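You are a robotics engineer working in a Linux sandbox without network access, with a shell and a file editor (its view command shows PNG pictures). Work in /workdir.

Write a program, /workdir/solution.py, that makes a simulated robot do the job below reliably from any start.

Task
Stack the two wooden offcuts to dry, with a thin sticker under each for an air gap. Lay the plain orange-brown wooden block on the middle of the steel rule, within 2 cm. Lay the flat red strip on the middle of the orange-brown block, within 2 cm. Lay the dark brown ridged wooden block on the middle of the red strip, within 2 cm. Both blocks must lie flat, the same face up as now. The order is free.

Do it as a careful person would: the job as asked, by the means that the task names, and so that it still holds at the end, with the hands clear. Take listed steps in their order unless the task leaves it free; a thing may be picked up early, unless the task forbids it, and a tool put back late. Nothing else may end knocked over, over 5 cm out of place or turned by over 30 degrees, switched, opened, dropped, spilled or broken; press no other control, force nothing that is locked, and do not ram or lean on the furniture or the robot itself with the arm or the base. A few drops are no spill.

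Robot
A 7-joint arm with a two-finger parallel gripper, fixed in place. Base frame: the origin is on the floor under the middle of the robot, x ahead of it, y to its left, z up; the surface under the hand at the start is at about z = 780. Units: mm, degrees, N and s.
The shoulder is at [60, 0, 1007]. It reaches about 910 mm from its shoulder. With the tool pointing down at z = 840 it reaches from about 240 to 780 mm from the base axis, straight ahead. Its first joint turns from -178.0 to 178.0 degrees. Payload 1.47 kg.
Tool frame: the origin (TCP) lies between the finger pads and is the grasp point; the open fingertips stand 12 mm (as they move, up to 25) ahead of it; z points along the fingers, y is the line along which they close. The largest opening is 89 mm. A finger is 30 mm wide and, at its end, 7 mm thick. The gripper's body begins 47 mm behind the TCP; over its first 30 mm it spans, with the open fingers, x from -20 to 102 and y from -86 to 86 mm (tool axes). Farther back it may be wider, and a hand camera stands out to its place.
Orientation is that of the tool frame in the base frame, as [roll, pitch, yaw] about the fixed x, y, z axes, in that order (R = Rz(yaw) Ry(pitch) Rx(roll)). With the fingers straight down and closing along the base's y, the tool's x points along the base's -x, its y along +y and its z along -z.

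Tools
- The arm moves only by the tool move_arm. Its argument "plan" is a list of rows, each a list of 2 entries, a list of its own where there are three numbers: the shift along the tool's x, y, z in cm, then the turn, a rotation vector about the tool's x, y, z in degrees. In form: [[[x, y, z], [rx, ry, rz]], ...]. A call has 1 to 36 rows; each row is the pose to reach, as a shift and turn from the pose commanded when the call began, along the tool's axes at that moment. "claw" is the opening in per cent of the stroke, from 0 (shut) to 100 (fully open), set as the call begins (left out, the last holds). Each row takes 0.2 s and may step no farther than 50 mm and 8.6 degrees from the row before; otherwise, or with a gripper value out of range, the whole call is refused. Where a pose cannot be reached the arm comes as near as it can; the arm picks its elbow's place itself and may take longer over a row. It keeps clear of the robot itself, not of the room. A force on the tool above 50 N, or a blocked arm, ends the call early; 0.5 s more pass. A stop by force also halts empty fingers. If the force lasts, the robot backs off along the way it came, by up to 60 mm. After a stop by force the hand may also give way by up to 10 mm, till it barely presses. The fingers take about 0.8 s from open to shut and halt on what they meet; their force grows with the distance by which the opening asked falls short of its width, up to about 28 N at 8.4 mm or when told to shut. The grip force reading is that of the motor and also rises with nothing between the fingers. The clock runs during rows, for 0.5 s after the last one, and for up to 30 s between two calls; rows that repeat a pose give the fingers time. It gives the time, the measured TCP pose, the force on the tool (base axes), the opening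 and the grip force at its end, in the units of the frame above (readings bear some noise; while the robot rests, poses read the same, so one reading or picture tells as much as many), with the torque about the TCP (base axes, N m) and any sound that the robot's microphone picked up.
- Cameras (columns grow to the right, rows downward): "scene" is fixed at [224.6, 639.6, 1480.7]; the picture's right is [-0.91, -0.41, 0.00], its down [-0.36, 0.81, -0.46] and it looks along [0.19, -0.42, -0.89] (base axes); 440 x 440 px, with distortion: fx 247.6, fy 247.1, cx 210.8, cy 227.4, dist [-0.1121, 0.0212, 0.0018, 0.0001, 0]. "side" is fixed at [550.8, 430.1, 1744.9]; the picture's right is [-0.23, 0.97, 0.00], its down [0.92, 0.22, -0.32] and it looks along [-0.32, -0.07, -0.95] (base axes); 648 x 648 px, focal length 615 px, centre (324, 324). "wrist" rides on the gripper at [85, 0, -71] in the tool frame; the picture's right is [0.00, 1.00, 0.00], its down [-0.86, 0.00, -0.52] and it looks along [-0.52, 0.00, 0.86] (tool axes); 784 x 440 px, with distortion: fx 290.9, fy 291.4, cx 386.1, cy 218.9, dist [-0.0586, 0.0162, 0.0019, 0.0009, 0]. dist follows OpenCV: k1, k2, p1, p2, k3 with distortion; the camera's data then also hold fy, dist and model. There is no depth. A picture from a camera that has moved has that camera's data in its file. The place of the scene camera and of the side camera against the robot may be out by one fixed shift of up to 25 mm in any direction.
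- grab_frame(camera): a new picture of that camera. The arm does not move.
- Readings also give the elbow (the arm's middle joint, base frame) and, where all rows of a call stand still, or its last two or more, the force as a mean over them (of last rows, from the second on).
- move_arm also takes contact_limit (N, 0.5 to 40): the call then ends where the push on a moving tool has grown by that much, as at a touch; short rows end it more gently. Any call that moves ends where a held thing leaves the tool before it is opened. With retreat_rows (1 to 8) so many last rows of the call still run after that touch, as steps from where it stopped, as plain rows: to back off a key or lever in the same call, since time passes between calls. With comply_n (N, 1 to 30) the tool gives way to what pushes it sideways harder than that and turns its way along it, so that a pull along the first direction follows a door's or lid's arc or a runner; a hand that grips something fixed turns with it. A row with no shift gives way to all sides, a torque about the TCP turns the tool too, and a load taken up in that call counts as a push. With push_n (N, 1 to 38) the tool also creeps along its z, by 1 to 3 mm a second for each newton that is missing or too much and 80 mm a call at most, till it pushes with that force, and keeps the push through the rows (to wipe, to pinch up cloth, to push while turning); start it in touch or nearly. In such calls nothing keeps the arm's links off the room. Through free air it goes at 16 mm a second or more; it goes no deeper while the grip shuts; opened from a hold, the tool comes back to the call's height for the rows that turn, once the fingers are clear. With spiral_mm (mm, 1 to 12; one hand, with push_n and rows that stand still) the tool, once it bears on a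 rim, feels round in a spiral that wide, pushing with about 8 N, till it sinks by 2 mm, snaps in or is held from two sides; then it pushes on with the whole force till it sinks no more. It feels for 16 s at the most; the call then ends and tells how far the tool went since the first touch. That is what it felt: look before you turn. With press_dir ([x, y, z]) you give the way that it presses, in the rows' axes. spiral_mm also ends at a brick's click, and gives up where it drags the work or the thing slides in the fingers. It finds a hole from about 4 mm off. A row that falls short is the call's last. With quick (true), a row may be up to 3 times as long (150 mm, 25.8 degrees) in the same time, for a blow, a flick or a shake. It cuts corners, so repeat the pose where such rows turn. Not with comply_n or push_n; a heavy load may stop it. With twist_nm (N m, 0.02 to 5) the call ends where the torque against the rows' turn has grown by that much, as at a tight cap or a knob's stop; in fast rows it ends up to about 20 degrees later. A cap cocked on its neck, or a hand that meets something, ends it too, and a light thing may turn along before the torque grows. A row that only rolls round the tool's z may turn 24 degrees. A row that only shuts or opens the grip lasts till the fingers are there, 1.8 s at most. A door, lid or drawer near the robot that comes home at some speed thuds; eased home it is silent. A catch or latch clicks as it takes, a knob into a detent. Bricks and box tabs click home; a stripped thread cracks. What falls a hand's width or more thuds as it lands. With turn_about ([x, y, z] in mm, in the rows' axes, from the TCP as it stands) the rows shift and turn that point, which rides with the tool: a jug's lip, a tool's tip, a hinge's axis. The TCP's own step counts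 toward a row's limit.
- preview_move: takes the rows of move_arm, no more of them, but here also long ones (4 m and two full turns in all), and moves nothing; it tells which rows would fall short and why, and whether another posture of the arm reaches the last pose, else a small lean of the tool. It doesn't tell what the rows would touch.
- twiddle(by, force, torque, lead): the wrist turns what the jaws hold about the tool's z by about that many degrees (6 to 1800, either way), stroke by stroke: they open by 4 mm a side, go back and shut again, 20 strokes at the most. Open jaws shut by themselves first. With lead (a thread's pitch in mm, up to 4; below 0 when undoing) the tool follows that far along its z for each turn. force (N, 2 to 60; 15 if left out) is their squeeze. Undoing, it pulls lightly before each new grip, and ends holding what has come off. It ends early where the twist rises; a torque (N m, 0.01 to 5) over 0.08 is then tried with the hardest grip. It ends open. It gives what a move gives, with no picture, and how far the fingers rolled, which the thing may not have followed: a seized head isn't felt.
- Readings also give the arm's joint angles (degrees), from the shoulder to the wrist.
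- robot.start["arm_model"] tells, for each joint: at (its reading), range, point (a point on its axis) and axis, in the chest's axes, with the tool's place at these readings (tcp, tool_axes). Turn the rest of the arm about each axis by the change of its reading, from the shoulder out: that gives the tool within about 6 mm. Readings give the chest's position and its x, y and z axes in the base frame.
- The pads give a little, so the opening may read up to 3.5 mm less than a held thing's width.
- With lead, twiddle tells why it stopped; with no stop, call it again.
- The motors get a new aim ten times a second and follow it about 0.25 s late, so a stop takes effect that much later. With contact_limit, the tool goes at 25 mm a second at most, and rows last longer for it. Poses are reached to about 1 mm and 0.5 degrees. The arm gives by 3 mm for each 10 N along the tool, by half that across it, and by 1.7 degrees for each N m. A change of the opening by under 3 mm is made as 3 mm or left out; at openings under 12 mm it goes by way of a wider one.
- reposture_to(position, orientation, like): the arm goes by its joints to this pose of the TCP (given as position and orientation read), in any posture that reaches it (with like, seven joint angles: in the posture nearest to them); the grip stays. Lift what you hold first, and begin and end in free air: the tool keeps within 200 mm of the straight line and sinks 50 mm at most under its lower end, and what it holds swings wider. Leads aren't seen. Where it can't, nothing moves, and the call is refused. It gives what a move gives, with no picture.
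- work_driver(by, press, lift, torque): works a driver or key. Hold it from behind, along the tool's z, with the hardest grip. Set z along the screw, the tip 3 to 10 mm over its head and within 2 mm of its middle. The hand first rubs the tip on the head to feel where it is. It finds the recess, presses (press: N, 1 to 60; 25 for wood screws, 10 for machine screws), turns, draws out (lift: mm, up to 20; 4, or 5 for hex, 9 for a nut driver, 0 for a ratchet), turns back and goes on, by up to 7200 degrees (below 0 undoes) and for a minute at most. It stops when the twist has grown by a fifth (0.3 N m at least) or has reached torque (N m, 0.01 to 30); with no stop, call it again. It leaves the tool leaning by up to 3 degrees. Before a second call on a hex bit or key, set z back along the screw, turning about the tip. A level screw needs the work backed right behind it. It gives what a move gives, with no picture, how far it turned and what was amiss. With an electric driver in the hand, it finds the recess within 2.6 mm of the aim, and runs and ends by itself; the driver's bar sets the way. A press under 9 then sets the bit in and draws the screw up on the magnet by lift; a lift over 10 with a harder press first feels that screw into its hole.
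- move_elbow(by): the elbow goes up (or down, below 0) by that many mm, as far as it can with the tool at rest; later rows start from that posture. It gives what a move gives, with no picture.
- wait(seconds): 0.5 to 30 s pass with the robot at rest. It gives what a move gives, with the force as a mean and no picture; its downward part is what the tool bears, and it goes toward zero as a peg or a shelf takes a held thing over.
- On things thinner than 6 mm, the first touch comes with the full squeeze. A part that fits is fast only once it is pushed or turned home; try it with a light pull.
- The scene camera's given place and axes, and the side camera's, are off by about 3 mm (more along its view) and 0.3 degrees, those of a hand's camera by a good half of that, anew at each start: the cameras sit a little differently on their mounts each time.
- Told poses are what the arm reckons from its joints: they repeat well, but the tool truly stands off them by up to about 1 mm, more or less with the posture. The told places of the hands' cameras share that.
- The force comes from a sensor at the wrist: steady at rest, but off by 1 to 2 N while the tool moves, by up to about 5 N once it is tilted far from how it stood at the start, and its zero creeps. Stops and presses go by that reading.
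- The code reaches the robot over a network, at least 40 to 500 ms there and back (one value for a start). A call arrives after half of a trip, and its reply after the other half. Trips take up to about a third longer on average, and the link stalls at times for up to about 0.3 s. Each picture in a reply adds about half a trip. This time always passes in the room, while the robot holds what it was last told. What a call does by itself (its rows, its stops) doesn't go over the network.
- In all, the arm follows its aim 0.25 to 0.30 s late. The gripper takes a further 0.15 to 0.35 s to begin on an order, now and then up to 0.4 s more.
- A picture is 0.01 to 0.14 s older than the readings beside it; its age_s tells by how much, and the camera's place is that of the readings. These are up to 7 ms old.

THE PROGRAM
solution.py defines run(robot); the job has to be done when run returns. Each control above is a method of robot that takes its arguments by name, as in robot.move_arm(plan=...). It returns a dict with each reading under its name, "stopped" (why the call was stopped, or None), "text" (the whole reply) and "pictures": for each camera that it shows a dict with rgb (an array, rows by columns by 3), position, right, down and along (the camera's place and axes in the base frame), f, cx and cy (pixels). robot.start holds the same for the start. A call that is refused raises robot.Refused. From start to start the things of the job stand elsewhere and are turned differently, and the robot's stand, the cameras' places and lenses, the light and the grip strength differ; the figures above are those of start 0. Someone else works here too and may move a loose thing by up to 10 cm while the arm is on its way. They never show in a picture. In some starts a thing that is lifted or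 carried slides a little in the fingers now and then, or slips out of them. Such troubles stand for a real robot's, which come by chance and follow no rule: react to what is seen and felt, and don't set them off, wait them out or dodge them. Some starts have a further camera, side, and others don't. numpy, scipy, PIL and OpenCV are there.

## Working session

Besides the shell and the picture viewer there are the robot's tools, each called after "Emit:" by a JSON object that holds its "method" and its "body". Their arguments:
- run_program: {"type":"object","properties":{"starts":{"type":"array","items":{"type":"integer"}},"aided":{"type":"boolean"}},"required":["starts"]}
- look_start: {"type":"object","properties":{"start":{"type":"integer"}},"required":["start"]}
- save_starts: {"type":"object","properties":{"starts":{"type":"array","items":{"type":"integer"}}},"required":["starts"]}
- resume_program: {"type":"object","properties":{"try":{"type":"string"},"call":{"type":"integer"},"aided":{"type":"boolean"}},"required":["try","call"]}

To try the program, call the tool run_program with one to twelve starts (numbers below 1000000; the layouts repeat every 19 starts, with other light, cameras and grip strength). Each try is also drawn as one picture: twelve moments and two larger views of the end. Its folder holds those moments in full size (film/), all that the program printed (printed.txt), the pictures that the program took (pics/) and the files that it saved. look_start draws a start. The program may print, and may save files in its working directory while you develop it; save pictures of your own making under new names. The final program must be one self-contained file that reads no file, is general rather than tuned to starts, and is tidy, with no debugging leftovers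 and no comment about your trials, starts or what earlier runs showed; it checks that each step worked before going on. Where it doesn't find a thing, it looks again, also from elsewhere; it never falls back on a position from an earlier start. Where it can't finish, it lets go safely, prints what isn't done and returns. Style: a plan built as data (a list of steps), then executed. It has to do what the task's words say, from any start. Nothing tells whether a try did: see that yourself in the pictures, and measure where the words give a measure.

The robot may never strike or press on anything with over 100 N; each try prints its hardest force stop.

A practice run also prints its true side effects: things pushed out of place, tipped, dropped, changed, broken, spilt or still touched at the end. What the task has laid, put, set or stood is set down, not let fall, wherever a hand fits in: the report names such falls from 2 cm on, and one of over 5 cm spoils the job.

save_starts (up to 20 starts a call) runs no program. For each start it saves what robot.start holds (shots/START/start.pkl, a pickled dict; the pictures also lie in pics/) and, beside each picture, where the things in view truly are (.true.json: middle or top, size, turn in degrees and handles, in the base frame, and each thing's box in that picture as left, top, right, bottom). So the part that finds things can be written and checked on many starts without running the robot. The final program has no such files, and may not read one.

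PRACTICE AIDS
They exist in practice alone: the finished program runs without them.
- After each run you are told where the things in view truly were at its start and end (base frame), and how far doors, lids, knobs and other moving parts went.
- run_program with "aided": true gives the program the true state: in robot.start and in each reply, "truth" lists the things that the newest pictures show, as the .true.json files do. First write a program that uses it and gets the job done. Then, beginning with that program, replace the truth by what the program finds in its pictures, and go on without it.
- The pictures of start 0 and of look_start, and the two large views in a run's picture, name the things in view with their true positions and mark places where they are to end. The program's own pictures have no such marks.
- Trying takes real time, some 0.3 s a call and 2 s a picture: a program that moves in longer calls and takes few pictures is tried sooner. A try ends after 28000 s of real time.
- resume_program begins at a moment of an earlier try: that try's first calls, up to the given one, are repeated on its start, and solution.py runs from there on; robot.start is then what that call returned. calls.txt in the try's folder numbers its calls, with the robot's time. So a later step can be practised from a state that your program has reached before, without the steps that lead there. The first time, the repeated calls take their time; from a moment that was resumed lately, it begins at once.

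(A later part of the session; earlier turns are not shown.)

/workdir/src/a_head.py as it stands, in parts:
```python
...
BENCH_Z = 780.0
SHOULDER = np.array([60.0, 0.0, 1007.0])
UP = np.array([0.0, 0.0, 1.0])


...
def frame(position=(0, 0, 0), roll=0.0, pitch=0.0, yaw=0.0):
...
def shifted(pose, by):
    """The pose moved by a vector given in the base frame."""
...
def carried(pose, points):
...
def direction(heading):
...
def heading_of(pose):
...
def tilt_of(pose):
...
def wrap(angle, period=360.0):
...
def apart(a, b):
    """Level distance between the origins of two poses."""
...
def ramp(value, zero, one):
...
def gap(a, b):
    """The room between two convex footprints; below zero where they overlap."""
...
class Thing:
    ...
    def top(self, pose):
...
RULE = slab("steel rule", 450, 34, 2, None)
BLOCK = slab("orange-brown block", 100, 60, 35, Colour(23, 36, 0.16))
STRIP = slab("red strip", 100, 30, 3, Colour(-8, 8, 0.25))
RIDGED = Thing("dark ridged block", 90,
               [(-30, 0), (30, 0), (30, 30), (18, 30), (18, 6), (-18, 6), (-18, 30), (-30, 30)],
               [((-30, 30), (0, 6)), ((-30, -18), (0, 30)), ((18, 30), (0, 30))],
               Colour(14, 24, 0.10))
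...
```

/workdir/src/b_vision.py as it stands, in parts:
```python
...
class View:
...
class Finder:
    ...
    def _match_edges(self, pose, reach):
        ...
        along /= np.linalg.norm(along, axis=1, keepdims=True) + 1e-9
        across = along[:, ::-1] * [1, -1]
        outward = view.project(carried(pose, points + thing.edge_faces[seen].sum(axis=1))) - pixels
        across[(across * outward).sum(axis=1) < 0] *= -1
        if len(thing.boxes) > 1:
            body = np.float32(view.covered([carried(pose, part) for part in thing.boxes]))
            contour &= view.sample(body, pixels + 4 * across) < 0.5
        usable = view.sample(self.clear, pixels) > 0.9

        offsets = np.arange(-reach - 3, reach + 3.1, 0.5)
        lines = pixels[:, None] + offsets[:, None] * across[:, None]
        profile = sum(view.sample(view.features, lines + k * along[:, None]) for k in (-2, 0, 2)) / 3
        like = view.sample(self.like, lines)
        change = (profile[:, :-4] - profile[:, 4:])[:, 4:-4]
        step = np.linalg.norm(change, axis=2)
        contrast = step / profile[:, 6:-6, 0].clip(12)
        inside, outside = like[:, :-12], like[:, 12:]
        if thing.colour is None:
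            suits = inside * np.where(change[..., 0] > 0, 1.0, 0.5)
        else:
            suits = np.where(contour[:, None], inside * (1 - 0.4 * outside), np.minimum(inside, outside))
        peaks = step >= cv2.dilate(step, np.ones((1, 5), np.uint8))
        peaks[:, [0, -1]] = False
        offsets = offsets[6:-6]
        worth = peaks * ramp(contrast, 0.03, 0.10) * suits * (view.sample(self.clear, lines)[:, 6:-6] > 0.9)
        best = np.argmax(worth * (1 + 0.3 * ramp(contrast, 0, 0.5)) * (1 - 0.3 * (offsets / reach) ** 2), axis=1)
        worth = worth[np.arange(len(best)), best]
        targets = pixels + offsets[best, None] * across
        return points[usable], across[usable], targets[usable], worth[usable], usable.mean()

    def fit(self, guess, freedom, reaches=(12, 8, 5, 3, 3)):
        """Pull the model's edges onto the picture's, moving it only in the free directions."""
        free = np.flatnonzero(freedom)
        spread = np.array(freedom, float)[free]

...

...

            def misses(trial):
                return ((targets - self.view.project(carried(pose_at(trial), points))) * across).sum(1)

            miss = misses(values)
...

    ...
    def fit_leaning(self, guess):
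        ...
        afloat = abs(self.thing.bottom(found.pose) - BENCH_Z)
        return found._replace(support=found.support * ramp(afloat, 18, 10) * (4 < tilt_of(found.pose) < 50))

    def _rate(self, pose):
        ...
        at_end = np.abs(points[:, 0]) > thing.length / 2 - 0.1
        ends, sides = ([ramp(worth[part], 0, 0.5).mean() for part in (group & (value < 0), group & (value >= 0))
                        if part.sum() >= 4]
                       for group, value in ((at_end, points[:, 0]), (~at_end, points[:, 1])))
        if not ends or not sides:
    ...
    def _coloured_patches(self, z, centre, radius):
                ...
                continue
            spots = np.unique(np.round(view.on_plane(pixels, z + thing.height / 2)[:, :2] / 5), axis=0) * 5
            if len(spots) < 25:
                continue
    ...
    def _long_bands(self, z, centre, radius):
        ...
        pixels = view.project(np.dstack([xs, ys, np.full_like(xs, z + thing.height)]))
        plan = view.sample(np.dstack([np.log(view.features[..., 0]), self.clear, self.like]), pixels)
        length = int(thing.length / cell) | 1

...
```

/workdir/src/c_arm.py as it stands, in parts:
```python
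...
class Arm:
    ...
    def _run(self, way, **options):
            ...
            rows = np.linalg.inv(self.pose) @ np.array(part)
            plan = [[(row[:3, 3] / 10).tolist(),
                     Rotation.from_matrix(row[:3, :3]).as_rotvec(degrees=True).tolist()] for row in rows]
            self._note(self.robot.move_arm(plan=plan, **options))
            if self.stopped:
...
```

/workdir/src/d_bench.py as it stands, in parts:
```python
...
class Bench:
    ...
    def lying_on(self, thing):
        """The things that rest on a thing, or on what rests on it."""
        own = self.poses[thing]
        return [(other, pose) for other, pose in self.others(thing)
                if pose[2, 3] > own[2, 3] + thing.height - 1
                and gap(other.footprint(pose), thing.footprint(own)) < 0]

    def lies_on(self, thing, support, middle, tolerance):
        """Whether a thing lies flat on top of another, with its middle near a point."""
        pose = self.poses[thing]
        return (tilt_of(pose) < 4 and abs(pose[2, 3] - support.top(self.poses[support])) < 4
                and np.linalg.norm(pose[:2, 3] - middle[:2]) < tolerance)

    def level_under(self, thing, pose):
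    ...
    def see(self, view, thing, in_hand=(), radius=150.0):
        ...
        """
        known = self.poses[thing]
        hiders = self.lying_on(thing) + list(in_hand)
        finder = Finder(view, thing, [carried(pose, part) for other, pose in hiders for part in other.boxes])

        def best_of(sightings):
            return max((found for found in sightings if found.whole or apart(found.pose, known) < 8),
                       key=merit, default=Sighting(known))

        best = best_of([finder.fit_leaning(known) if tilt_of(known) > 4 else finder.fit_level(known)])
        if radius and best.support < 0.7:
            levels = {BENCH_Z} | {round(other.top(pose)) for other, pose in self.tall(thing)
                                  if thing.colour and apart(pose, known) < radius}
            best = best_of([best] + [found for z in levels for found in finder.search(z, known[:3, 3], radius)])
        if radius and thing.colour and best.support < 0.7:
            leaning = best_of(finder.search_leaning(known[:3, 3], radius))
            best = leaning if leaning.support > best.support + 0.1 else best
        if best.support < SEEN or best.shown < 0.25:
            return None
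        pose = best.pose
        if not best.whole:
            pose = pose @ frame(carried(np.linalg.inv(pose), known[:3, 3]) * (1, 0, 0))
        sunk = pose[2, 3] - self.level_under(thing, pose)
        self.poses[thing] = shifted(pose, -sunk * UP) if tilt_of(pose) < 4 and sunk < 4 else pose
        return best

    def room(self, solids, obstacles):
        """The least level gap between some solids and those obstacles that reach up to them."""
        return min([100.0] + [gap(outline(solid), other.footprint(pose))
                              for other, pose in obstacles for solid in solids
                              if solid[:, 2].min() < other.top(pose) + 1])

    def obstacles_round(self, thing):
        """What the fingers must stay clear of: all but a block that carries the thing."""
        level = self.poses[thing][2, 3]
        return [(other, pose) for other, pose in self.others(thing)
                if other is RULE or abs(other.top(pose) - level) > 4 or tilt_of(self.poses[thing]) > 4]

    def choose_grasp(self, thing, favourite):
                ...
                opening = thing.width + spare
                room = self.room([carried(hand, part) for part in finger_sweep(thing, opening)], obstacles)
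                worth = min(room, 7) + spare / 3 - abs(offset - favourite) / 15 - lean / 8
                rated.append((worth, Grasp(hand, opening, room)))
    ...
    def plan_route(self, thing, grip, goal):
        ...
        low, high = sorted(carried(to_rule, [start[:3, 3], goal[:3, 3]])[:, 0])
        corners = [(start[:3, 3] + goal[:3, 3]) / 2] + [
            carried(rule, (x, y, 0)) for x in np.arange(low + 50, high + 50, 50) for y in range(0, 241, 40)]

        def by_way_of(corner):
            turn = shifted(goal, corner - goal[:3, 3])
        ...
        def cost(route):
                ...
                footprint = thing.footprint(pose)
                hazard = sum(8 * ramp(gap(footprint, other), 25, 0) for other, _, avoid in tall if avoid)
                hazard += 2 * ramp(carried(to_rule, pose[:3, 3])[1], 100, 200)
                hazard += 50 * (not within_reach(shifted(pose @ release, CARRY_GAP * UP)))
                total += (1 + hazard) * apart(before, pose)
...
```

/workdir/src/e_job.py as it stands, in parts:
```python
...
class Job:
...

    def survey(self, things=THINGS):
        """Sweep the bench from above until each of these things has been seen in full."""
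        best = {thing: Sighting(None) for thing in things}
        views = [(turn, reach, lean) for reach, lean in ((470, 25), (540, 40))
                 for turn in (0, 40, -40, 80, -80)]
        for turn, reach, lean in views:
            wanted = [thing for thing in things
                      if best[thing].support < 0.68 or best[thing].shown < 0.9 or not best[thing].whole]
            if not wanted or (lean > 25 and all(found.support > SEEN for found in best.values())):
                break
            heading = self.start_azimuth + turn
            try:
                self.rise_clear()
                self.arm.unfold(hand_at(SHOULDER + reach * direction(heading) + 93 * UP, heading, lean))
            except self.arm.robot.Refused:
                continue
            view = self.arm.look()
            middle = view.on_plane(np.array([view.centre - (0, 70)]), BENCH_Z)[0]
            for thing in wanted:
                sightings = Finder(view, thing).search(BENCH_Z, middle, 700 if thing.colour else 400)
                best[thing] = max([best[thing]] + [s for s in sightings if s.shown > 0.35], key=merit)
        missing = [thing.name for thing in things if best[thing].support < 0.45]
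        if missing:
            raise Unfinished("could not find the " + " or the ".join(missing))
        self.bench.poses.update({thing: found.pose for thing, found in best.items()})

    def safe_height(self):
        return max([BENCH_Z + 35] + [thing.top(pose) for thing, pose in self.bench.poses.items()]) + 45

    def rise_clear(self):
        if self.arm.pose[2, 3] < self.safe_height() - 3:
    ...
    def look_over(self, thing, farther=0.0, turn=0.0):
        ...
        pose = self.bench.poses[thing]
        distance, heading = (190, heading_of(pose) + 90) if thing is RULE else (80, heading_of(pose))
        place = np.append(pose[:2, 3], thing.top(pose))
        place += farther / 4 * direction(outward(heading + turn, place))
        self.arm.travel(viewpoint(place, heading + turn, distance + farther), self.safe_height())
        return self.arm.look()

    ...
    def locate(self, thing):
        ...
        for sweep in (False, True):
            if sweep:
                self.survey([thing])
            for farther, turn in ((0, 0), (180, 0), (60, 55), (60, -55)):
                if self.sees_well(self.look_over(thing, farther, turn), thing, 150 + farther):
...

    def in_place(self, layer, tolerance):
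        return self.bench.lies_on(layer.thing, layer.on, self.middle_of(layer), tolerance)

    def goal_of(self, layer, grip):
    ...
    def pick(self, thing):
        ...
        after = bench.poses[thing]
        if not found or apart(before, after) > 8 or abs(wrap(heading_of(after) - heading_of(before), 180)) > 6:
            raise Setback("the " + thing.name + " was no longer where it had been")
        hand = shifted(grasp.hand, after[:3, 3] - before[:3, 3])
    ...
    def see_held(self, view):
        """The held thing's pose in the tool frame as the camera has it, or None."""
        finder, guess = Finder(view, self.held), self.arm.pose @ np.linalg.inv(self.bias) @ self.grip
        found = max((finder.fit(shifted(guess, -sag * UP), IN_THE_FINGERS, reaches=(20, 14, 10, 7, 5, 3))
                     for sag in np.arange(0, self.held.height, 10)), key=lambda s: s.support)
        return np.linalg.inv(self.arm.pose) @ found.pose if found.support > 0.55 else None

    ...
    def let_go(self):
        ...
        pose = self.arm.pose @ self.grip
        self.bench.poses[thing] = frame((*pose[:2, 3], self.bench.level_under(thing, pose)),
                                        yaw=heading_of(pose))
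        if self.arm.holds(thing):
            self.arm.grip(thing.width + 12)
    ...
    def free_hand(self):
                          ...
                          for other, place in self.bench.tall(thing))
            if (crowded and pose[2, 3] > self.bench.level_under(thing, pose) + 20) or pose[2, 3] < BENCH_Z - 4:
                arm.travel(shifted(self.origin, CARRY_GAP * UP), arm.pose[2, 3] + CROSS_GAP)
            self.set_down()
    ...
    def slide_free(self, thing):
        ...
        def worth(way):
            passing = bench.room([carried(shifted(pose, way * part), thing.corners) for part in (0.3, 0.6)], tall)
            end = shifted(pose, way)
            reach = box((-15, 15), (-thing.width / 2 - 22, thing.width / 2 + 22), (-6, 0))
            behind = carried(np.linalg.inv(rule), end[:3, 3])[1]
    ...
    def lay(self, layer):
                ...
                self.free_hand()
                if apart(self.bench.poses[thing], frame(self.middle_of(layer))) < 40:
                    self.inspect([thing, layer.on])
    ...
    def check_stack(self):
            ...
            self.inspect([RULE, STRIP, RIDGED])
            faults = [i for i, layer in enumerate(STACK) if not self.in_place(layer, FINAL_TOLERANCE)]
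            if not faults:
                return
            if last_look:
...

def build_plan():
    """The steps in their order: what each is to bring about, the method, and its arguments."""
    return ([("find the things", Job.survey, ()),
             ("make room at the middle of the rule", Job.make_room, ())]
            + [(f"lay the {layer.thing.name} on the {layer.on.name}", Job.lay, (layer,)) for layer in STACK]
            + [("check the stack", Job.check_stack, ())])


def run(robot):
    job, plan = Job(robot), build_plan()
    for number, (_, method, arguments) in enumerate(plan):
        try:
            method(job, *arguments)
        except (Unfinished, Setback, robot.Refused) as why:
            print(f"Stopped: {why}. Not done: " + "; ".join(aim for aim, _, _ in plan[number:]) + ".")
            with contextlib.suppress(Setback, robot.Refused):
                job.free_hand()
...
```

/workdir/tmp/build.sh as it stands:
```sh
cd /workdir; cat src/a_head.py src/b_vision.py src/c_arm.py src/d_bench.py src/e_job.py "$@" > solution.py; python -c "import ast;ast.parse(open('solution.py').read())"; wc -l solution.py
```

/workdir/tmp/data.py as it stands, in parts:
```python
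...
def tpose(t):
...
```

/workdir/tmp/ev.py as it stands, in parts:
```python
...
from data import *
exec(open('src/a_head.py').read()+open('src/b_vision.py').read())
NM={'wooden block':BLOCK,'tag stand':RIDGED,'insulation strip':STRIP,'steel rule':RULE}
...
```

```bash
cd /workdir && cp -r src src_bak_012 && python - <<'EOF'
def sub(f, a, b):
    s=open(f).read(); assert s.count(a)==1,(f,a,s.count(a)); open(f,'w').write(s.replace(a,b))
B,C,D,E='src/b_vision.py','src/c_arm.py','src/d_bench.py','src/e_job.py'
s=open(B).read()
i=s.index("        across = along[:, ::-1] * [1, -1]"); j=s.index("    def fit(self, guess")
s=s[:i]+'''        across = along[:, ::-1] * [1, -1]
        outside = view.project(carried(pose, points + thing.edge_faces[seen].sum(axis=1)))
        across[(across * (outside - pixels)).sum(axis=1) < 0] *= -1
        if len(thing.boxes) > 1:
            body = np.float32(view.covered([carried(pose, part) for part in thing.boxes]))
            contour &= view.sample(body, pixels + 4 * across) < 0.5
        usable = np.all([view.sample(self.clear, pixels + k * across) > 0.9 for k in (-2, 2)], 0)

        # Lines across the edges, in half pixels, with three pixels to spare at either end.
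        offsets = np.arange(-reach - 3, reach + 3.1, 0.5)
        lines = pixels[:, None] + offsets[:, None] * across[:, None]
        profile = np.mean([view.sample(view.features, lines + k * along[:, None])
                           for k in (-2, 0, 2)], axis=0)
        like = view.sample(self.like, lines)
        offsets, lines = offsets[6:-6], lines[:, 6:-6]
        change = (profile[:, :-4] - profile[:, 4:])[:, 4:-4]
        step = np.linalg.norm(change, axis=2)
        contrast = step / profile[:, 6:-6, 0].clip(12)
        inner, outer = like[:, :-12], like[:, 12:]
        if thing.colour is None:
            suits = inner * np.where(change[..., 0] > 0, 1.0, 0.5)
        else:
            suits = np.where(contour[:, None], inner * (1 - 0.4 * outer), np.minimum(inner, outer))
        peaks = step >= cv2.dilate(step, np.ones((1, 5), np.uint8))
        peaks[:, [0, -1]] = False
        worth = peaks * ramp(contrast, 0.03, 0.10) * suits * (view.sample(self.clear, lines) > 0.9)
        favour = (1 + 0.3 * ramp(contrast, 0, 0.5)) * (1 - 0.3 * (offsets / reach) ** 2)
        best = np.argmax(worth * favour, axis=1)
        worth = worth[np.arange(len(best)), best]
        targets = pixels + offsets[best, None] * across
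        return points[usable], across[usable], targets[usable], worth[usable], usable.mean()

'''+s[j:]
open(B,'w').write(s)
sub(D,'''            return max((found for found in sightings if found.whole or apart(found.pose, known) < 8),
                       key=merit, default=Sighting(known))
''','''            telling = [found for found in sightings
                       if found.whole or np.linalg.norm((found.pose - known)[:3, 3]) < 8]
            return max(telling, key=merit, default=Sighting(known))
''')
sub(D,"best.shown < 0.25:","best.shown < 0.15:")
EOF
cat tmp/data.py; cat > tmp/ev2.py <<'EOF'
"""Bench.see on all logged frames, from noisy true poses"""
import sys,time,collections; sys.path.insert(0,'tmp')
from data import *
src=sys.argv[1]
exec(''.join(open(src+'/'+f).read() for f in ('a_head.py','b_vision.py','c_arm.py','d_bench.py')))
NM={'wooden block':BLOCK,'tag stand':RIDGED,'insulation strip':STRIP,'steel rule':RULE}
rng=np.random.default_rng(0); S=collections.defaultdict(list)
for g in frames(sys.argv[2]):
    hand=frame(g['position'],*g['orientation'])
    W={NM[n]:tpose(t) for n,t in g['truth'].items()}
    noise={th:frame((*rng.normal(0,1.5,2),0),yaw=rng.normal(0,.7)) for th in THINGS}
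    if len(W)<4 or g['width']<85 or not 960<hand[2,3]<985 or any(t['tilt']>3 for t in g['truth'].values()): continue
    v=View(g['pic'],hand,g['width']); b=Bench(); b.poses={th:p@noise[th] for th,p in W.items()}
    for th in reversed(THINGS):
        near=apart(W[th],hand)<140
        r=b.see(v,th,radius=150 if near else 0); cov=bool(b.lying_on(th))
        e=np.linalg.norm((b.poses[th]-W[th])[:3,3])
        if near: S[th.name,cov].append([bool(r),e,r.support if r else 1,r.shown if r else 1])
        if (near and not r) or e>7.5: print(g['file'][5:],th.name,cov,'err %.1f'%e,r and np.round(r[1:],2))
np.set_printoptions(precision=2,suppress=True)
for k,x in sorted(S.items()): x=np.array(x); print(k,int(x[:,0].sum()),'/',len(x),'err max %.1f mean %.1f'%(x[:,1].max(),x[:,1].mean()),'sup min',x[:,2].min().round(2),'shown min',x[:,3].min().round(2))
EOF
python tmp/ev2.py src_bak_012 'runs/0[01][01278]_*/g*.pkl' > tmp/e0.txt & python tmp/ev2.py src 'runs/0[01][01278]_*/g*.pkl' > tmp/e1.txt; wait; cat tmp/e0.txt; echo; cat tmp/e1.txt
```

```text
import glob,pickle,numpy as np,cv2
from scipy.spatial.transform import Rotation as Rot
DIM={'wooden block':(100,60,35),'tag stand':(90,60,30),'insulation strip':(100,30,3),'steel rule':(450,34,2)}
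def tpose(t):
    T=np.eye(4); T[:3,:3]=Rot.from_euler('z',t['yaw']+(90 if t['name']=='wooden block' else 0),degrees=True).as_matrix()
    T[:3,3]=t['centre']; z=t['foot_top_z']; T[2,3]=(z[0]+z[1])/2-DIM[t['name']][2]/2
    return T
def proj(p,X):
    R=np.array([p['right'],p['down'],p['along']]); c=(X-p['position'])@R.T
    x,y=c[...,0]/c[...,2],c[...,1]/c[...,2]; k1,k2,p1,p2,k3=p.get('dist',[0]*5); r=x*x+y*y; d=1+k1*r+k2*r*r
    return np.stack([p['f']*(x*d+2*p1*x*y+p2*(r+2*x*x))+p['cx'],p.get('fy',p['f'])*(y*d+p1*(r+2*y*y)+2*p2*x*y)+p['cy']],-1)
def frames(pat='runs/00[45]_*/g*.pkl'):
    for f in sorted(glob.glob(pat)):
        g=pickle.load(open(f,'rb')); g['file']=f; yield g
008_start11/g032.pkl red strip True err 2.8 None
008_start11/g036.pkl red strip True err 0.9 None
010_start14/g023.pkl red strip True err 20.1 [1.   0.25 0.  ]
010_start14/g023.pkl orange-brown block True err 2.6 None
010_start17/g002.pkl red strip False err 7.8 [0.67 0.4  0.  ]
010_start6/g026.pkl red strip True err 4.0 None
012_start14/g033.pkl red strip True err 3.1 None
012_start14/g056.pkl red strip True err 18.1 [1.   0.25 0.  ]
012_start14/g056.pkl orange-brown block True err 2.5 None
012_start14/g107.pkl orange-brown block True err 2.3 None
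012_start14/g121.pkl red strip True err 3.1 None
012_start14/g135.pkl red strip True err 1.4 None
012_start14/g135.pkl orange-brown block True err 1.8 None
012_start14/g136.pkl orange-brown block True err 0.9 None
('dark ridged block', False) 88 / 88 err max 5.0 mean 1.8 sup min 0.81 shown min 0.37
('orange-brown block', False) 25 / 25 err max 4.3 mean 1.7 sup min 0.95 shown min 1.0
('orange-brown block', True) 83 / 88 err max 4.8 mean 1.7 sup min 0.62 shown min 0.31
('red strip', False) 24 / 24 err max 4.9 mean 1.6 sup min 1.0 shown min 1.0
('red strip', True) 58 / 64 err max 20.1 mean 2.6 sup min 0.7 shown min 0.25
('steel rule', False) 22 / 22 err max 4.9 mean 1.8 sup min 0.68 shown min 1.0
('steel rule', True) 117 / 117 err max 5.1 mean 1.7 sup min 0.68 shown min 0.63

010_start17/g002.pkl red strip False err 7.9 [0.67 0.39 0.  ]
012_start14/g107.pkl orange-brown block True err 2.3 None
012_start14/g108.pkl orange-brown block True err 1.3 None
012_start14/g136.pkl orange-brown block True err 0.9 None
('dark ridged block', False) 88 / 88 err max 5.0 mean 1.8 sup min 0.81 shown min 0.37
('orange-brown block', False) 25 / 25 err max 4.3 mean 1.7 sup min 0.95 shown min 1.0
('orange-brown block', True) 85 / 88 err max 4.8 mean 1.7 sup min 0.62 shown min 0.31
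('red strip', False) 24 / 24 err max 4.9 mean 1.6 sup min 1.0 shown min 1.0
('red strip', True) 64 / 64 err max 4.4 mean 1.9 sup min 0.87 shown min 0.22
('steel rule', False) 22 / 22 err max 4.9 mean 1.8 sup min 0.68 shown min 1.0
('steel rule', True) 117 / 117 err max 5.1 mean 1.7 sup min 0.68 shown min 0.62
```

```bash
cd /workdir && python - <<'EOF'
def sub(f, a, b):
    s=open(f).read(); assert s.count(a)==1,(f,a,s.count(a)); open(f,'w').write(s.replace(a,b))
A,B,C,D,E='src/a_head.py','src/b_vision.py','src/c_arm.py','src/d_bench.py','src/e_job.py'
sub(A,'''SHOULDER = np.array([60.0, 0.0, 1007.0])
''','''SHOULDER = np.array([60.0, 0.0, 1007.0])
ARM_LENGTH = 910.0
''')
# ---- vision: line lengths only
sub(B,'''                return ((targets - self.view.project(carried(pose_at(trial), points))) * across).sum(1)
''','''                pixels = self.view.project(carried(pose_at(trial), points))
                return ((targets - pixels) * across).sum(axis=1)
''')
sub(B,'''        return found._replace(support=found.support * ramp(afloat, 18, 10) * (4 < tilt_of(found.pose) < 50))
''','''        leans = 4 < tilt_of(found.pose) < 50
        return found._replace(support=found.support * ramp(afloat, 18, 10) * leans)
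''')
sub(B,'''        ends, sides = ([ramp(worth[part], 0, 0.5).mean() for part in (group & (value < 0), group & (value >= 0))
                        if part.sum() >= 4]
''','''        ends, sides = ([ramp(worth[part], 0, 0.5).mean()
                        for part in (group & (value < 0), group & (value >= 0)) if part.sum() >= 4]
''')
sub(B,'''            spots = np.unique(np.round(view.on_plane(pixels, z + thing.height / 2)[:, :2] / 5), axis=0) * 5
''','''            spots = view.on_plane(pixels, z + thing.height / 2)[:, :2]
            spots = np.unique(np.round(spots / 5), axis=0) * 5
''')
sub(B,'''        plan = view.sample(np.dstack([np.log(view.features[..., 0]), self.clear, self.like]), pixels)
''','''        maps = np.dstack([np.log(view.features[..., 0]), self.clear, self.like])
        plan = view.sample(maps, pixels)
''')
sub(C,'''            plan = [[(row[:3, 3] / 10).tolist(),
                     Rotation.from_matrix(row[:3, :3]).as_rotvec(degrees=True).tolist()] for row in rows]
''','''            turns = Rotation.from_matrix(rows[:, :3, :3]).as_rotvec(degrees=True)
            plan = np.stack([rows[:, :3, 3] / 10, turns], axis=1).tolist()
''')
# ---- bench
s=open(D).read()
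i=s.index("        known = self.poses[thing]\n        hiders"); j=s.index("    def room(self")
s=s[:i]+'''        known = self.poses[thing]
        hiders = self.lying_on(thing) + list(in_hand)
        finder = Finder(view, thing,
                        [carried(pose, part) for other, pose in hiders for part in other.boxes])

        def best_of(sightings):
            telling = [found for found in sightings
                       if found.whole or np.linalg.norm((found.pose - known)[:3, 3]) < 8]
            return max(telling, key=merit, default=Sighting(known))

        best = best_of([(finder.fit_leaning if tilt_of(known) > 4 else finder.fit_level)(known)])
        if radius and best.support < 0.7:
            levels = {BENCH_Z} | {round(other.top(pose)) for other, pose in self.tall(thing)
                                  if thing.colour and apart(pose, known) < radius}
            for level in levels:
                best = best_of([best] + finder.search(level, known[:3, 3], radius))
        if radius and thing.colour and best.support < 0.7:
            leaning = best_of(finder.search_leaning(known[:3, 3], radius))
            best = leaning if leaning.support > best.support + 0.1 else best
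        if best.support < SEEN or best.shown < 0.15:
            return None
        pose = best.pose
        if not best.whole:
            pose = pose @ frame(carried(np.linalg.inv(pose), known[:3, 3]) * (1, 0, 0))
        afloat = pose[2, 3] - self.level_under(thing, pose)
        if tilt_of(pose) < 4 and afloat < 4:
            pose = shifted(pose, -afloat * UP)
        self.poses[thing] = pose
        return best

'''+s[j:]
open(D,'w').write(s)
sub(D,'''        level = self.poses[thing][2, 3]
        return [(other, pose) for other, pose in self.others(thing)
                if other is RULE or abs(other.top(pose) - level) > 4 or tilt_of(self.poses[thing]) > 4]
''','''        own = self.poses[thing]
        return [(other, pose) for other, pose in self.others(thing)
                if other is RULE or abs(other.top(pose) - own[2, 3]) > 4 or tilt_of(own) > 4]
''')
sub(D,'''                room = self.room([carried(hand, part) for part in finger_sweep(thing, opening)], obstacles)
''','''                sweep = [carried(hand, part) for part in finger_sweep(thing, opening)]
                room = self.room(sweep, obstacles)
''')
sub(D,'''        corners = [(start[:3, 3] + goal[:3, 3]) / 2] + [
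            carried(rule, (x, y, 0)) for x in np.arange(low + 50, high + 50, 50) for y in range(0, 241, 40)]
''','''        corners = [(start[:3, 3] + goal[:3, 3]) / 2]
        corners += [carried(rule, (x, y, 0))
                    for x in np.arange(low + 50, high + 50, 50) for y in range(0, 241, 40)]
''')
sub(D,'''                hazard = sum(8 * ramp(gap(footprint, other), 25, 0) for other, _, avoid in tall if avoid)
''','''                hazard = sum(8 * ramp(gap(footprint, other), 25, 0)
                             for other, _, avoid in tall if avoid)
''')
# ---- job
s=open(E).read()
i=s.index("    def survey(self"); j=s.index("    def safe_height")
s=s[:i]+'''    def survey(self, things=THINGS):
        """Sweep the bench from above until each of these things has been seen in full."""
        best = {thing: Sighting(None) for thing in things}
        views = [(turn, reach, lean) for reach, lean in ((470, 25), (540, 40))
                 for turn in (0, 40, -40, 80, -80)]
        for turn, reach, lean in views:
            wanted = [thing for thing, found in best.items()
                      if found.support < 0.68 or found.shown < 0.9 or not found.whole]
            if not wanted or (lean > 25 and all(found.support > SEEN for found in best.values())):
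                break
            heading = self.start_azimuth + turn
            hand = hand_at(SHOULDER + reach * direction(heading) + 93 * UP, heading, lean)
            try:
                self.rise_clear()
                self.arm.unfold(hand)
            except self.arm.robot.Refused:
                continue
            view = self.arm.look()
            middle = view.on_plane(np.array([view.centre - (0, 70)]), BENCH_Z)[0]
            for thing in wanted:
                radius = 700 if thing.colour else 400
                for found in Finder(view, thing).search(BENCH_Z, middle, radius):
                    if found.shown > 0.35 and apart(found.pose, frame(SHOULDER)) < ARM_LENGTH:
                        best[thing] = max(best[thing], found, key=merit)
        missing = [thing.name for thing in things if best[thing].support < 0.45]
        if missing:
            raise Unfinished("could not find the " + " or the ".join(missing))
        self.bench.poses.update({thing: found.pose for thing, found in best.items()})

'''+s[j:]
open(E,'w').write(s)
sub(E,'''        return max([BENCH_Z + 35] + [thing.top(pose) for thing, pose in self.bench.poses.items()]) + 45
''','''        tops = [thing.top(pose) for thing, pose in self.bench.poses.items()]
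        return max([BENCH_Z + BLOCK.height] + tops) + 45
''')
sub(E,'''        distance, heading = (190, heading_of(pose) + 90) if thing is RULE else (80, heading_of(pose))
        place = np.append(pose[:2, 3], thing.top(pose))
        place += farther / 4 * direction(outward(heading + turn, place))
        self.arm.travel(viewpoint(place, heading + turn, distance + farther), self.safe_height())
''','''        distance, across = (190, 90) if thing is RULE else (80, 0)
        heading = heading_of(pose) + across + turn
        place = np.append(pose[:2, 3], thing.top(pose))
        place += farther / 4 * direction(outward(heading, place))
        self.arm.travel(viewpoint(place, heading, distance + farther), self.safe_height())
''')
sub(E,'''            if sweep:
                self.survey([thing])
''','''            if sweep and self.bench.lying_on(thing):
                break
            if sweep:
                self.survey([thing])
''')
sub(E,'''    def in_place(self, layer, tolerance):
        return self.bench.lies_on(layer.thing, layer.on, self.middle_of(layer), tolerance)
''','''    def off_place(self, layer):
        return apart(self.bench.poses[layer.thing], frame(self.middle_of(layer)))

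    def in_place(self, layer, tolerance):
        """Whether a layer lies flat in its place; what is set aside need only be out of the way."""
        if layer not in STACK:
            return self.off_place(layer) < 25
        return self.off_place(layer) < tolerance and self.bench.lies_flat_on(layer.thing, layer.on)
''')
sub(D,'''    def lies_on(self, thing, support, middle, tolerance):
        """Whether a thing lies flat on top of another, with its middle near a point."""
        pose = self.poses[thing]
        return (tilt_of(pose) < 4 and abs(pose[2, 3] - support.top(self.poses[support])) < 4
                and np.linalg.norm(pose[:2, 3] - middle[:2]) < tolerance)
''','''    def lies_flat_on(self, thing, support):
        pose = self.poses[thing]
        return tilt_of(pose) < 4 and abs(pose[2, 3] - support.top(self.poses[support])) < 4
''')
sub(E,"if apart(self.bench.poses[thing], frame(self.middle_of(layer))) < 40:","if self.off_place(layer) < 40:")
sub(E,'''        if not found or apart(before, after) > 8 or abs(wrap(heading_of(after) - heading_of(before), 180)) > 6:
''','''        turned = abs(wrap(heading_of(after) - heading_of(before), 180))
        if not found or apart(before, after) > 8 or turned > 6:
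''')
sub(E,'''        finder, guess = Finder(view, self.held), self.arm.pose @ np.linalg.inv(self.bias) @ self.grip
        found = max((finder.fit(shifted(guess, -sag * UP), IN_THE_FINGERS, reaches=(20, 14, 10, 7, 5, 3))
                     for sag in np.arange(0, self.held.height, 10)), key=lambda s: s.support)
''','''        finder = Finder(view, self.held)
        guess = self.arm.pose @ np.linalg.inv(self.bias) @ self.grip
        found = max((finder.fit(shifted(guess, -sag * UP), IN_THE_FINGERS, (20, 14, 10, 7, 5, 3))
                     for sag in np.arange(0, self.held.height, 10)), key=lambda s: s.support)
''')
sub(E,'''            if (crowded and pose[2, 3] > self.bench.level_under(thing, pose) + 20) or pose[2, 3] < BENCH_Z - 4:
''','''            aloft = pose[2, 3] > self.bench.level_under(thing, pose) + 20
            if (crowded and aloft) or pose[2, 3] < BENCH_Z - 4:
''')
sub(E,'''        self.bench.poses[thing] = frame((*pose[:2, 3], self.bench.level_under(thing, pose)),
                                        yaw=heading_of(pose))
''','''        level = self.bench.level_under(thing, pose)
        self.bench.poses[thing] = frame((*pose[:2, 3], level), yaw=heading_of(pose))
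''')
sub(E,'''            passing = bench.room([carried(shifted(pose, way * part), thing.corners) for part in (0.3, 0.6)], tall)
''','''            passing = bench.room([carried(shifted(pose, way * part), thing.corners)
                                  for part in (0.3, 0.6)], tall)
''')
sub(E,'''            faults = [i for i, layer in enumerate(STACK) if not self.in_place(layer, FINAL_TOLERANCE)]
''','''            faults = [i for i, layer in enumerate(STACK)
                      if not self.in_place(layer, FINAL_TOLERANCE)]
''')
sub(E,'''    return ([("find the things", Job.survey, ()),
             ("make room at the middle of the rule", Job.make_room, ())]
            + [(f"lay the {layer.thing.name} on the {layer.on.name}", Job.lay, (layer,)) for layer in STACK]
            + [("check the stack", Job.check_stack, ())])
''','''    return [Step("find the things", Job.survey),
            Step("make room at the middle of the rule", Job.make_room),
            *(Step(f"lay the {layer.thing.name} on the {layer.on.name}", Job.lay, (layer,))
              for layer in STACK),
            Step("check the stack", Job.check_stack)]
''')
sub(E,'''def build_plan():
    """The steps in their order: what each is to bring about, the method, and its arguments."""
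''','''# ---------------------------------------------------------------- the plan

Step = namedtuple("Step", "aim method arguments", defaults=((),))


def build_plan():
''')
sub(E,'''    for number, (_, method, arguments) in enumerate(plan):
        try:
            method(job, *arguments)
        except (Unfinished, Setback, robot.Refused) as why:
            print(f"Stopped: {why}. Not done: " + "; ".join(aim for aim, _, _ in plan[number:]) + ".")
''','''    for number, step in enumerate(plan):
        try:
            step.method(job, *step.arguments)
        except (Unfinished, Setback, robot.Refused) as why:
            print(f"Stopped: {why}. Not done: {'; '.join(rest.aim for rest in plan[number:])}.")
''')
EOF
awk 'length>100{print FILENAME": "FNR": "$0}' src/*.py
cat > tmp/t_drop3.py <<'EOF'

def tr(job, thing):
    return [v for k, v in job.arm.robot.truth.items() if _NM[k] is thing][0]

def test(robot):
    job = Job(robot); job.survey(); job.make_room()
    k = int(robot.start['position'][0])
    try:
        if k % 2:
            # plain block dropped by the rule; strip dropped at the block's ends
            for sc in [(0, 55, 90, 0), (40, 25, 20, 0)]:
                drop(job, BLOCK, *sc); job.lay(STACK[0]); log('RECOVERED')
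            for sc in [(0, 58, 90, 0), (5, 72, 80, 0), (20, 85, 90, 0), (45, 45, 50, 0), (50, 10, 20, 0)]:
                drop(job, STRIP, *sc); job.lay(STACK[1]); log('RECOVERED')
        else:
            # a stack whose lowest layer is off
            STACK[0] = STACK[0]._replace(along=24.0)
            for layer in STACK: job.lay(layer)
            STACK[0] = STACK[0]._replace(along=0.0)
            job.check_stack(); log('RECOVERED')
    except (Unfinished, Setback) as e: log('FAILED', e)
EOF
sh tmp/build.sh tmp/shim.py tmp/t_dropfn.py tmp/t_drop3.py
```

```text
src/e_job.py: 242:         """Get the hand empty, open and clear; what it still holds is set down where there is room."""
1208 solution.py
```

Emit:
{"method": "run_program", "body": {"starts": [14,12], "aided": true}}

```text
start 14: the program ran to its end; ended at 333 s after 220 calls; force stops 0; side effects: none; picture: runs/013_start14/film.png
truly, at the start (base frame, mm): wooden block middle [44.0, 666.0, 797.0], turned 45.0 degrees; steel rule middle [323.0, 484.0, 781.0], turned -49.0 degrees; insulation strip middle [684.0, 173.0, 781.0], turned 45.0 degrees; tag stand middle [522.0, 303.0, 795.0], turned 45.0 degrees
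truly, at the end (base frame, mm): wooden block middle [323.0, 483.0, 799.0], turned -49.0 degrees; steel rule middle [323.0, 484.0, 781.0], turned -49.0 degrees; insulation strip middle [325.0, 482.0, 818.0], turned 41.0 degrees; tag stand middle [328.0, 481.0, 834.0], turned 131.0 degrees; marker pen middle [301.0, 672.0, 785.0], turned 42.0 degrees; charger lead middle [536.0, 685.0, 785.0]; black cable cutting middle [694.0, 574.0, 788.0], turned 38.0 degrees; black cable cutting middle [701.0, 550.0, 788.0], turned 38.0 degrees; black cable cutting middle [708.0, 527.0, 788.0], turned 38.0 degrees; bent wire middle [656.0, 725.0, 795.0], turned 45.0 degrees; hand micrometer middle [116.0, 815.0, 788.0], turned 33.0 degrees; black cable cutting middle [716.0, 504.0, 788.0], turned 38.0 degrees
truly, parts that move: hand micrometer thimble turns from 0 (shut) to 360 (open) degrees: -0 at the start, -0 to -0 on the way, -0 at the end; register cupboard left door turns from 0 (shut) to 105 (open) degrees: 0 at the start, 0 to 0 on the way, 0 at the end; register cupboard right door turns from 0 (shut) to 105 (open) degrees: 0 at the start, 0 to 0 on the way, 0 at the end; stationery cupboard left door turns from 0 (shut) to 105 (open) degrees: 0 at the start, 0 to 0 on the way, 0 at the end
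Trying again: a move was stopped in row 4: the held thing left the tool.

start 12: the program ran to its end; ended at 484 s after 285 calls; force stops 0; side effects: none; picture: runs/013_start12/film.png
truly, at the start (base frame, mm): wooden block middle [79.0, 558.0, 797.0], turned 45.0 degrees; steel rule middle [288.0, 448.0, 781.0], turned -49.0 degrees; insulation strip middle [557.0, 124.0, 781.0], turned 45.0 degrees; tag stand middle [511.0, 365.0, 795.0], turned 45.0 degrees; marker pen middle [266.0, 637.0, 785.0], turned 42.0 degrees; charger lead middle [501.0, 649.0, 785.0]; hand micrometer middle [80.0, 780.0, 788.0], turned 33.0 degrees
truly, at the end (base frame, mm): wooden block middle [289.0, 449.0, 799.0], turned -49.0 degrees; steel rule middle [288.0, 448.0, 781.0], turned -49.0 degrees; insulation strip middle [288.0, 449.0, 818.0], turned 40.0 degrees; tag stand middle [511.0, 365.0, 795.0], turned 45.0 degrees; marker pen middle [266.0, 637.0, 785.0], turned 42.0 degrees; charger lead middle [501.0, 650.0, 785.0]; black cable cutting middle [659.0, 538.0, 788.0], turned 38.0 degrees; black cable cutting middle [666.0, 515.0, 788.0], turned 38.0 degrees; black cable cutting middle [673.0, 491.0, 788.0], turned 38.0 degrees; bent wire middle [621.0, 690.0, 795.0], turned 45.0 degrees; hand micrometer middle [80.0, 780.0, 788.0], turned 33.0 degrees; black cable cutting middle [680.0, 469.0, 788.0], turned 38.0 degrees
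truly, parts that move: hand micrometer thimble turns from 0 (shut) to 360 (open) degrees: -0 at the start, -0 to -0 on the way, -0 at the end; register cupboard right door turns from 0 (shut) to 105 (open) degrees: 0 at the start, 0 to 0 on the way, 0 at the end; stationery cupboard left door turns from 0 (shut) to 105 (open) degrees: 0 at the start, 0 to 0 on the way, 0 at the end
Trying again: the fingers missed the red strip.
```

```bash
cd /workdir && for s in 14 12; do echo == $s; grep -n "truth wooden\|DROP\|RECOV\|FAIL\|^pick\|^!!\|^survey\|^set_aside\|^check" runs/013_start$s/log.txt | cut -c1-150; done; grep -n -B32 -A12 "fingers missed" runs/013_start12/log.txt | cut -c1-170
```

```text
== 14
1:survey
2:      truth wooden block [44.0, 666.0, 797.0] 45.0 0
20:pick orange-brown block
33:      truth wooden block [44.0, 666.0, 834.0] 45.0 0
37:      truth wooden block [308.0, 500.0, 834.0] -49.0 0
42:      truth wooden block [308.0, 501.0, 799.0] -49.0 0
60:pick red strip
89:!! carry Setback('a move was stopped in row 4: the held thing left the tool')
97:pick red strip
146:pick red strip
156:      truth wooden block [310.0, 498.0, 799.0] -49.0 0
197:pick dark ridged block
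237:check_stack
245:set_aside dark ridged block
251:pick dark ridged block
291:set_aside red strip
297:pick red strip
307:      truth wooden block [313.0, 496.0, 799.0] -49.0 0
349:pick orange-brown block
362:      truth wooden block [313.0, 495.0, 834.0] -49.0 0
367:      truth wooden block [323.0, 483.0, 834.0] -49.0 1
373:      truth wooden block [323.0, 483.0, 799.0] -49.0 1
391:pick red strip
439:pick dark ridged block
488:RECOVERED
== 12
1:survey
2:      truth wooden block [79.0, 558.0, 797.0] 45.0 0
23:pick orange-brown block
35:      truth wooden block [330.0, 483.0, 835.0] -50.0 0
37:      truth wooden block [335.0, 475.0, 798.0] -50.0 1
43:DROP orange-brown block 0 55 90 0 -> [10.0, 53.0, 18.0] yaw -1 tilt 1
49:pick orange-brown block
62:      truth wooden block [335.0, 475.0, 835.0] -50.0 1
66:      truth wooden block [289.0, 449.0, 835.0] -49.0 1
72:      truth wooden block [290.0, 449.0, 800.0] -49.0 1
85:RECOVERED
90:pick orange-brown block
102:      truth wooden block [333.0, 434.0, 834.0] -119.0 1
104:      truth wooden block [342.0, 440.0, 799.0] -121.0 1
110:DROP orange-brown block 40 25 20 0 -> [41.0, 36.0, 19.0] yaw -72 tilt 1
116:pick orange-brown block
129:      truth wooden block [342.0, 440.0, 836.0] -121.0 0
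133:      truth wooden block [289.0, 448.0, 833.0] -49.0 0
139:      truth wooden block [289.0, 449.0, 799.0] -49.0 0
152:RECOVERED
157:pick red strip
180:pick red strip
201:DROP red strip 0 58 90 0 -> [2.0, 87.0, 22.0] yaw -89 tilt 24
207:pick red strip
248:RECOVERED
253:pick red strip
275:DROP red strip 5 72 80 0 -> [4.0, 90.0, 22.0] yaw 72 tilt 23
281:pick red strip
322:RECOVERED
327:pick red strip
350:DROP red strip 20 85 90 0 -> [48.0, 110.0, 1.0] yaw -52 tilt 180
356:pick red strip
369:!! pick Setback('the fingers missed the red strip')
377:pick red strip
415:RECOVERED
420:pick red strip
442:DROP red strip 45 45 50 0 -> [67.0, 38.0, 3.0] yaw 85 tilt 179
448:pick red strip
490:RECOVERED
495:pick red strip
517:DROP red strip 50 10 20 0 -> [75.0, 11.0, 20.0] yaw 32 tilt 159
523:pick red strip
563:RECOVERED
337-      truth insulation strip [290.0, 447.0, 818.0] 40.0 0
338-    300.4 move 1 {'claw': 0.0} [289.1, 446.2, 842.0] [180, 0, 40] w 29.9 Fz 0.1  
339-   snap 49
340-   see_held [0.2, 1.0, 24.6] h0.0 t0.2 -> [0.2, 1.0, 24.6] h0.0 t0.2 (0.0s)
341-   plan_route 1,0,49 7,28,49 13,56,49 20,85,49 (0.1s)
342-      truth insulation strip [367.0, 490.0, 830.0] 41.0 0
343-    303.4 move 8 {} [365.4, 488.6, 854.2] [180, 0, 41] w 29.9 Fz -0.2  
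344-      truth insulation strip [403.0, 483.0, 781.0] 79.0 180
345-    305.1 move 1 {'claw': 40.4} [365.5, 488.5, 854.1] [180, 0, 41] w 36.1 Fz -0.1  
346-let_go
347-    306.3 move 2 {} [365.2, 488.1, 862.0] [180, 0, 41] w 36.1 Fz 0.2  
348-    308.0 move 1 {'claw': 100.0} [365.2, 488.1, 861.8] [180, 0, 41] w 88.9 Fz 0.1  
349-   snap 50
350-DROP red strip 20 85 90 0 -> [48.0, 110.0, 1.0] yaw -52 tilt 180
351-lay red strip
352-locate red strip
353-    310.1 move 4 {} [366.0, 488.7, 863.0] [180, 0, 41] w 88.9 Fz -0.1  
354-   snap 51
355-   see red strip [403.8, 481.6, 780.0] h78.9 t0.0 sup 1.00 sh 1.00 True (0.3s)
356-pick red strip
357-   choose_grasp [404.8, 486.5, 798.7] h78.9 t0.0 open 46.0 room 7.2 (0.2s)
358-    312.6 move 1 {'claw': 51.7} [366.0, 488.6, 863.0] [180, 0, 41] w 46.0 Fz 0.0  
359-    315.1 move 9 {} [404.2, 487.0, 844.8] [-180, 0, 79] w 46.0 Fz 0.0  
360-    318.5 move 13 {'contact_limit': 3.0} [405.0, 486.8, 820.4] [-180, 0, 79] w 46.0 Fz -0.3  
361-   snap 52
362-   see red strip [403.4, 480.8, 780.0] h78.8 t0.0 sup 1.00 sh 1.00 True (0.0s)
363-    320.2 move 2 {} [404.4, 485.0, 820.7] [180, 0, 79] w 46.0 Fz -0.1  
364-    323.1 move 13 {'contact_limit': 3.0} [404.6, 485.8, 806.6] [180, 0, 79] w 46.0 Fz 0.8 stopped in row 11: the force on the tool changed b 
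365-      truth insulation strip [407.0, 482.0, 781.0] 79.0 180
366-    325.1 move 1 {'claw': 0.0} [404.5, 486.3, 807.4] [-180, 0, 79] w 0.0 Fz 3.2  
367-      truth insulation strip [395.0, 485.0, 781.0] 81.0 180
368-    326.7 move 1 {'claw': 51.7} [404.6, 485.7, 806.4] [180, 0, 79] w 46.0 Fz 1.2  
369:!! pick Setback('the fingers missed the red strip')
370-      truth insulation strip [396.0, 485.0, 781.0] 80.0 180
371-    328.2 move 4 {} [404.0, 485.5, 862.3] [180, 0, 79] w 46.0 Fz -0.5  
372-    330.0 move 1 {'claw': 100.0} [404.0, 485.5, 862.0] [180, 0, 79] w 88.9 Fz -0.4  
373-locate red strip
374-    331.6 move 4 {} [404.1, 481.1, 862.6] [180, 0, 79] w 88.9 Fz -0.2  
375-   snap 53
376-   see red strip [395.6, 483.1, 780.0] h80.5 t0.0 sup 1.00 sh 1.00 True (0.0s)
377-pick red strip
378-   choose_grasp [398.9, 502.8, 798.7] h80.5 t0.0 open 46.0 room 12.4 (0.1s)
379-    333.8 move 1 {'claw': 51.7} [404.1, 481.1, 862.6] [180, 0, 79] w 46.0 Fz -0.1  
380-    335.3 move 4 {} [399.0, 502.4, 844.7] [-180, 0, 81] w 46.0 Fz -0.4  
381-    338.7 move 13 {'contact_limit': 3.0} [398.7, 502.8, 820.6] [180, 0, 81] w 46.0 Fz 0.2  
```

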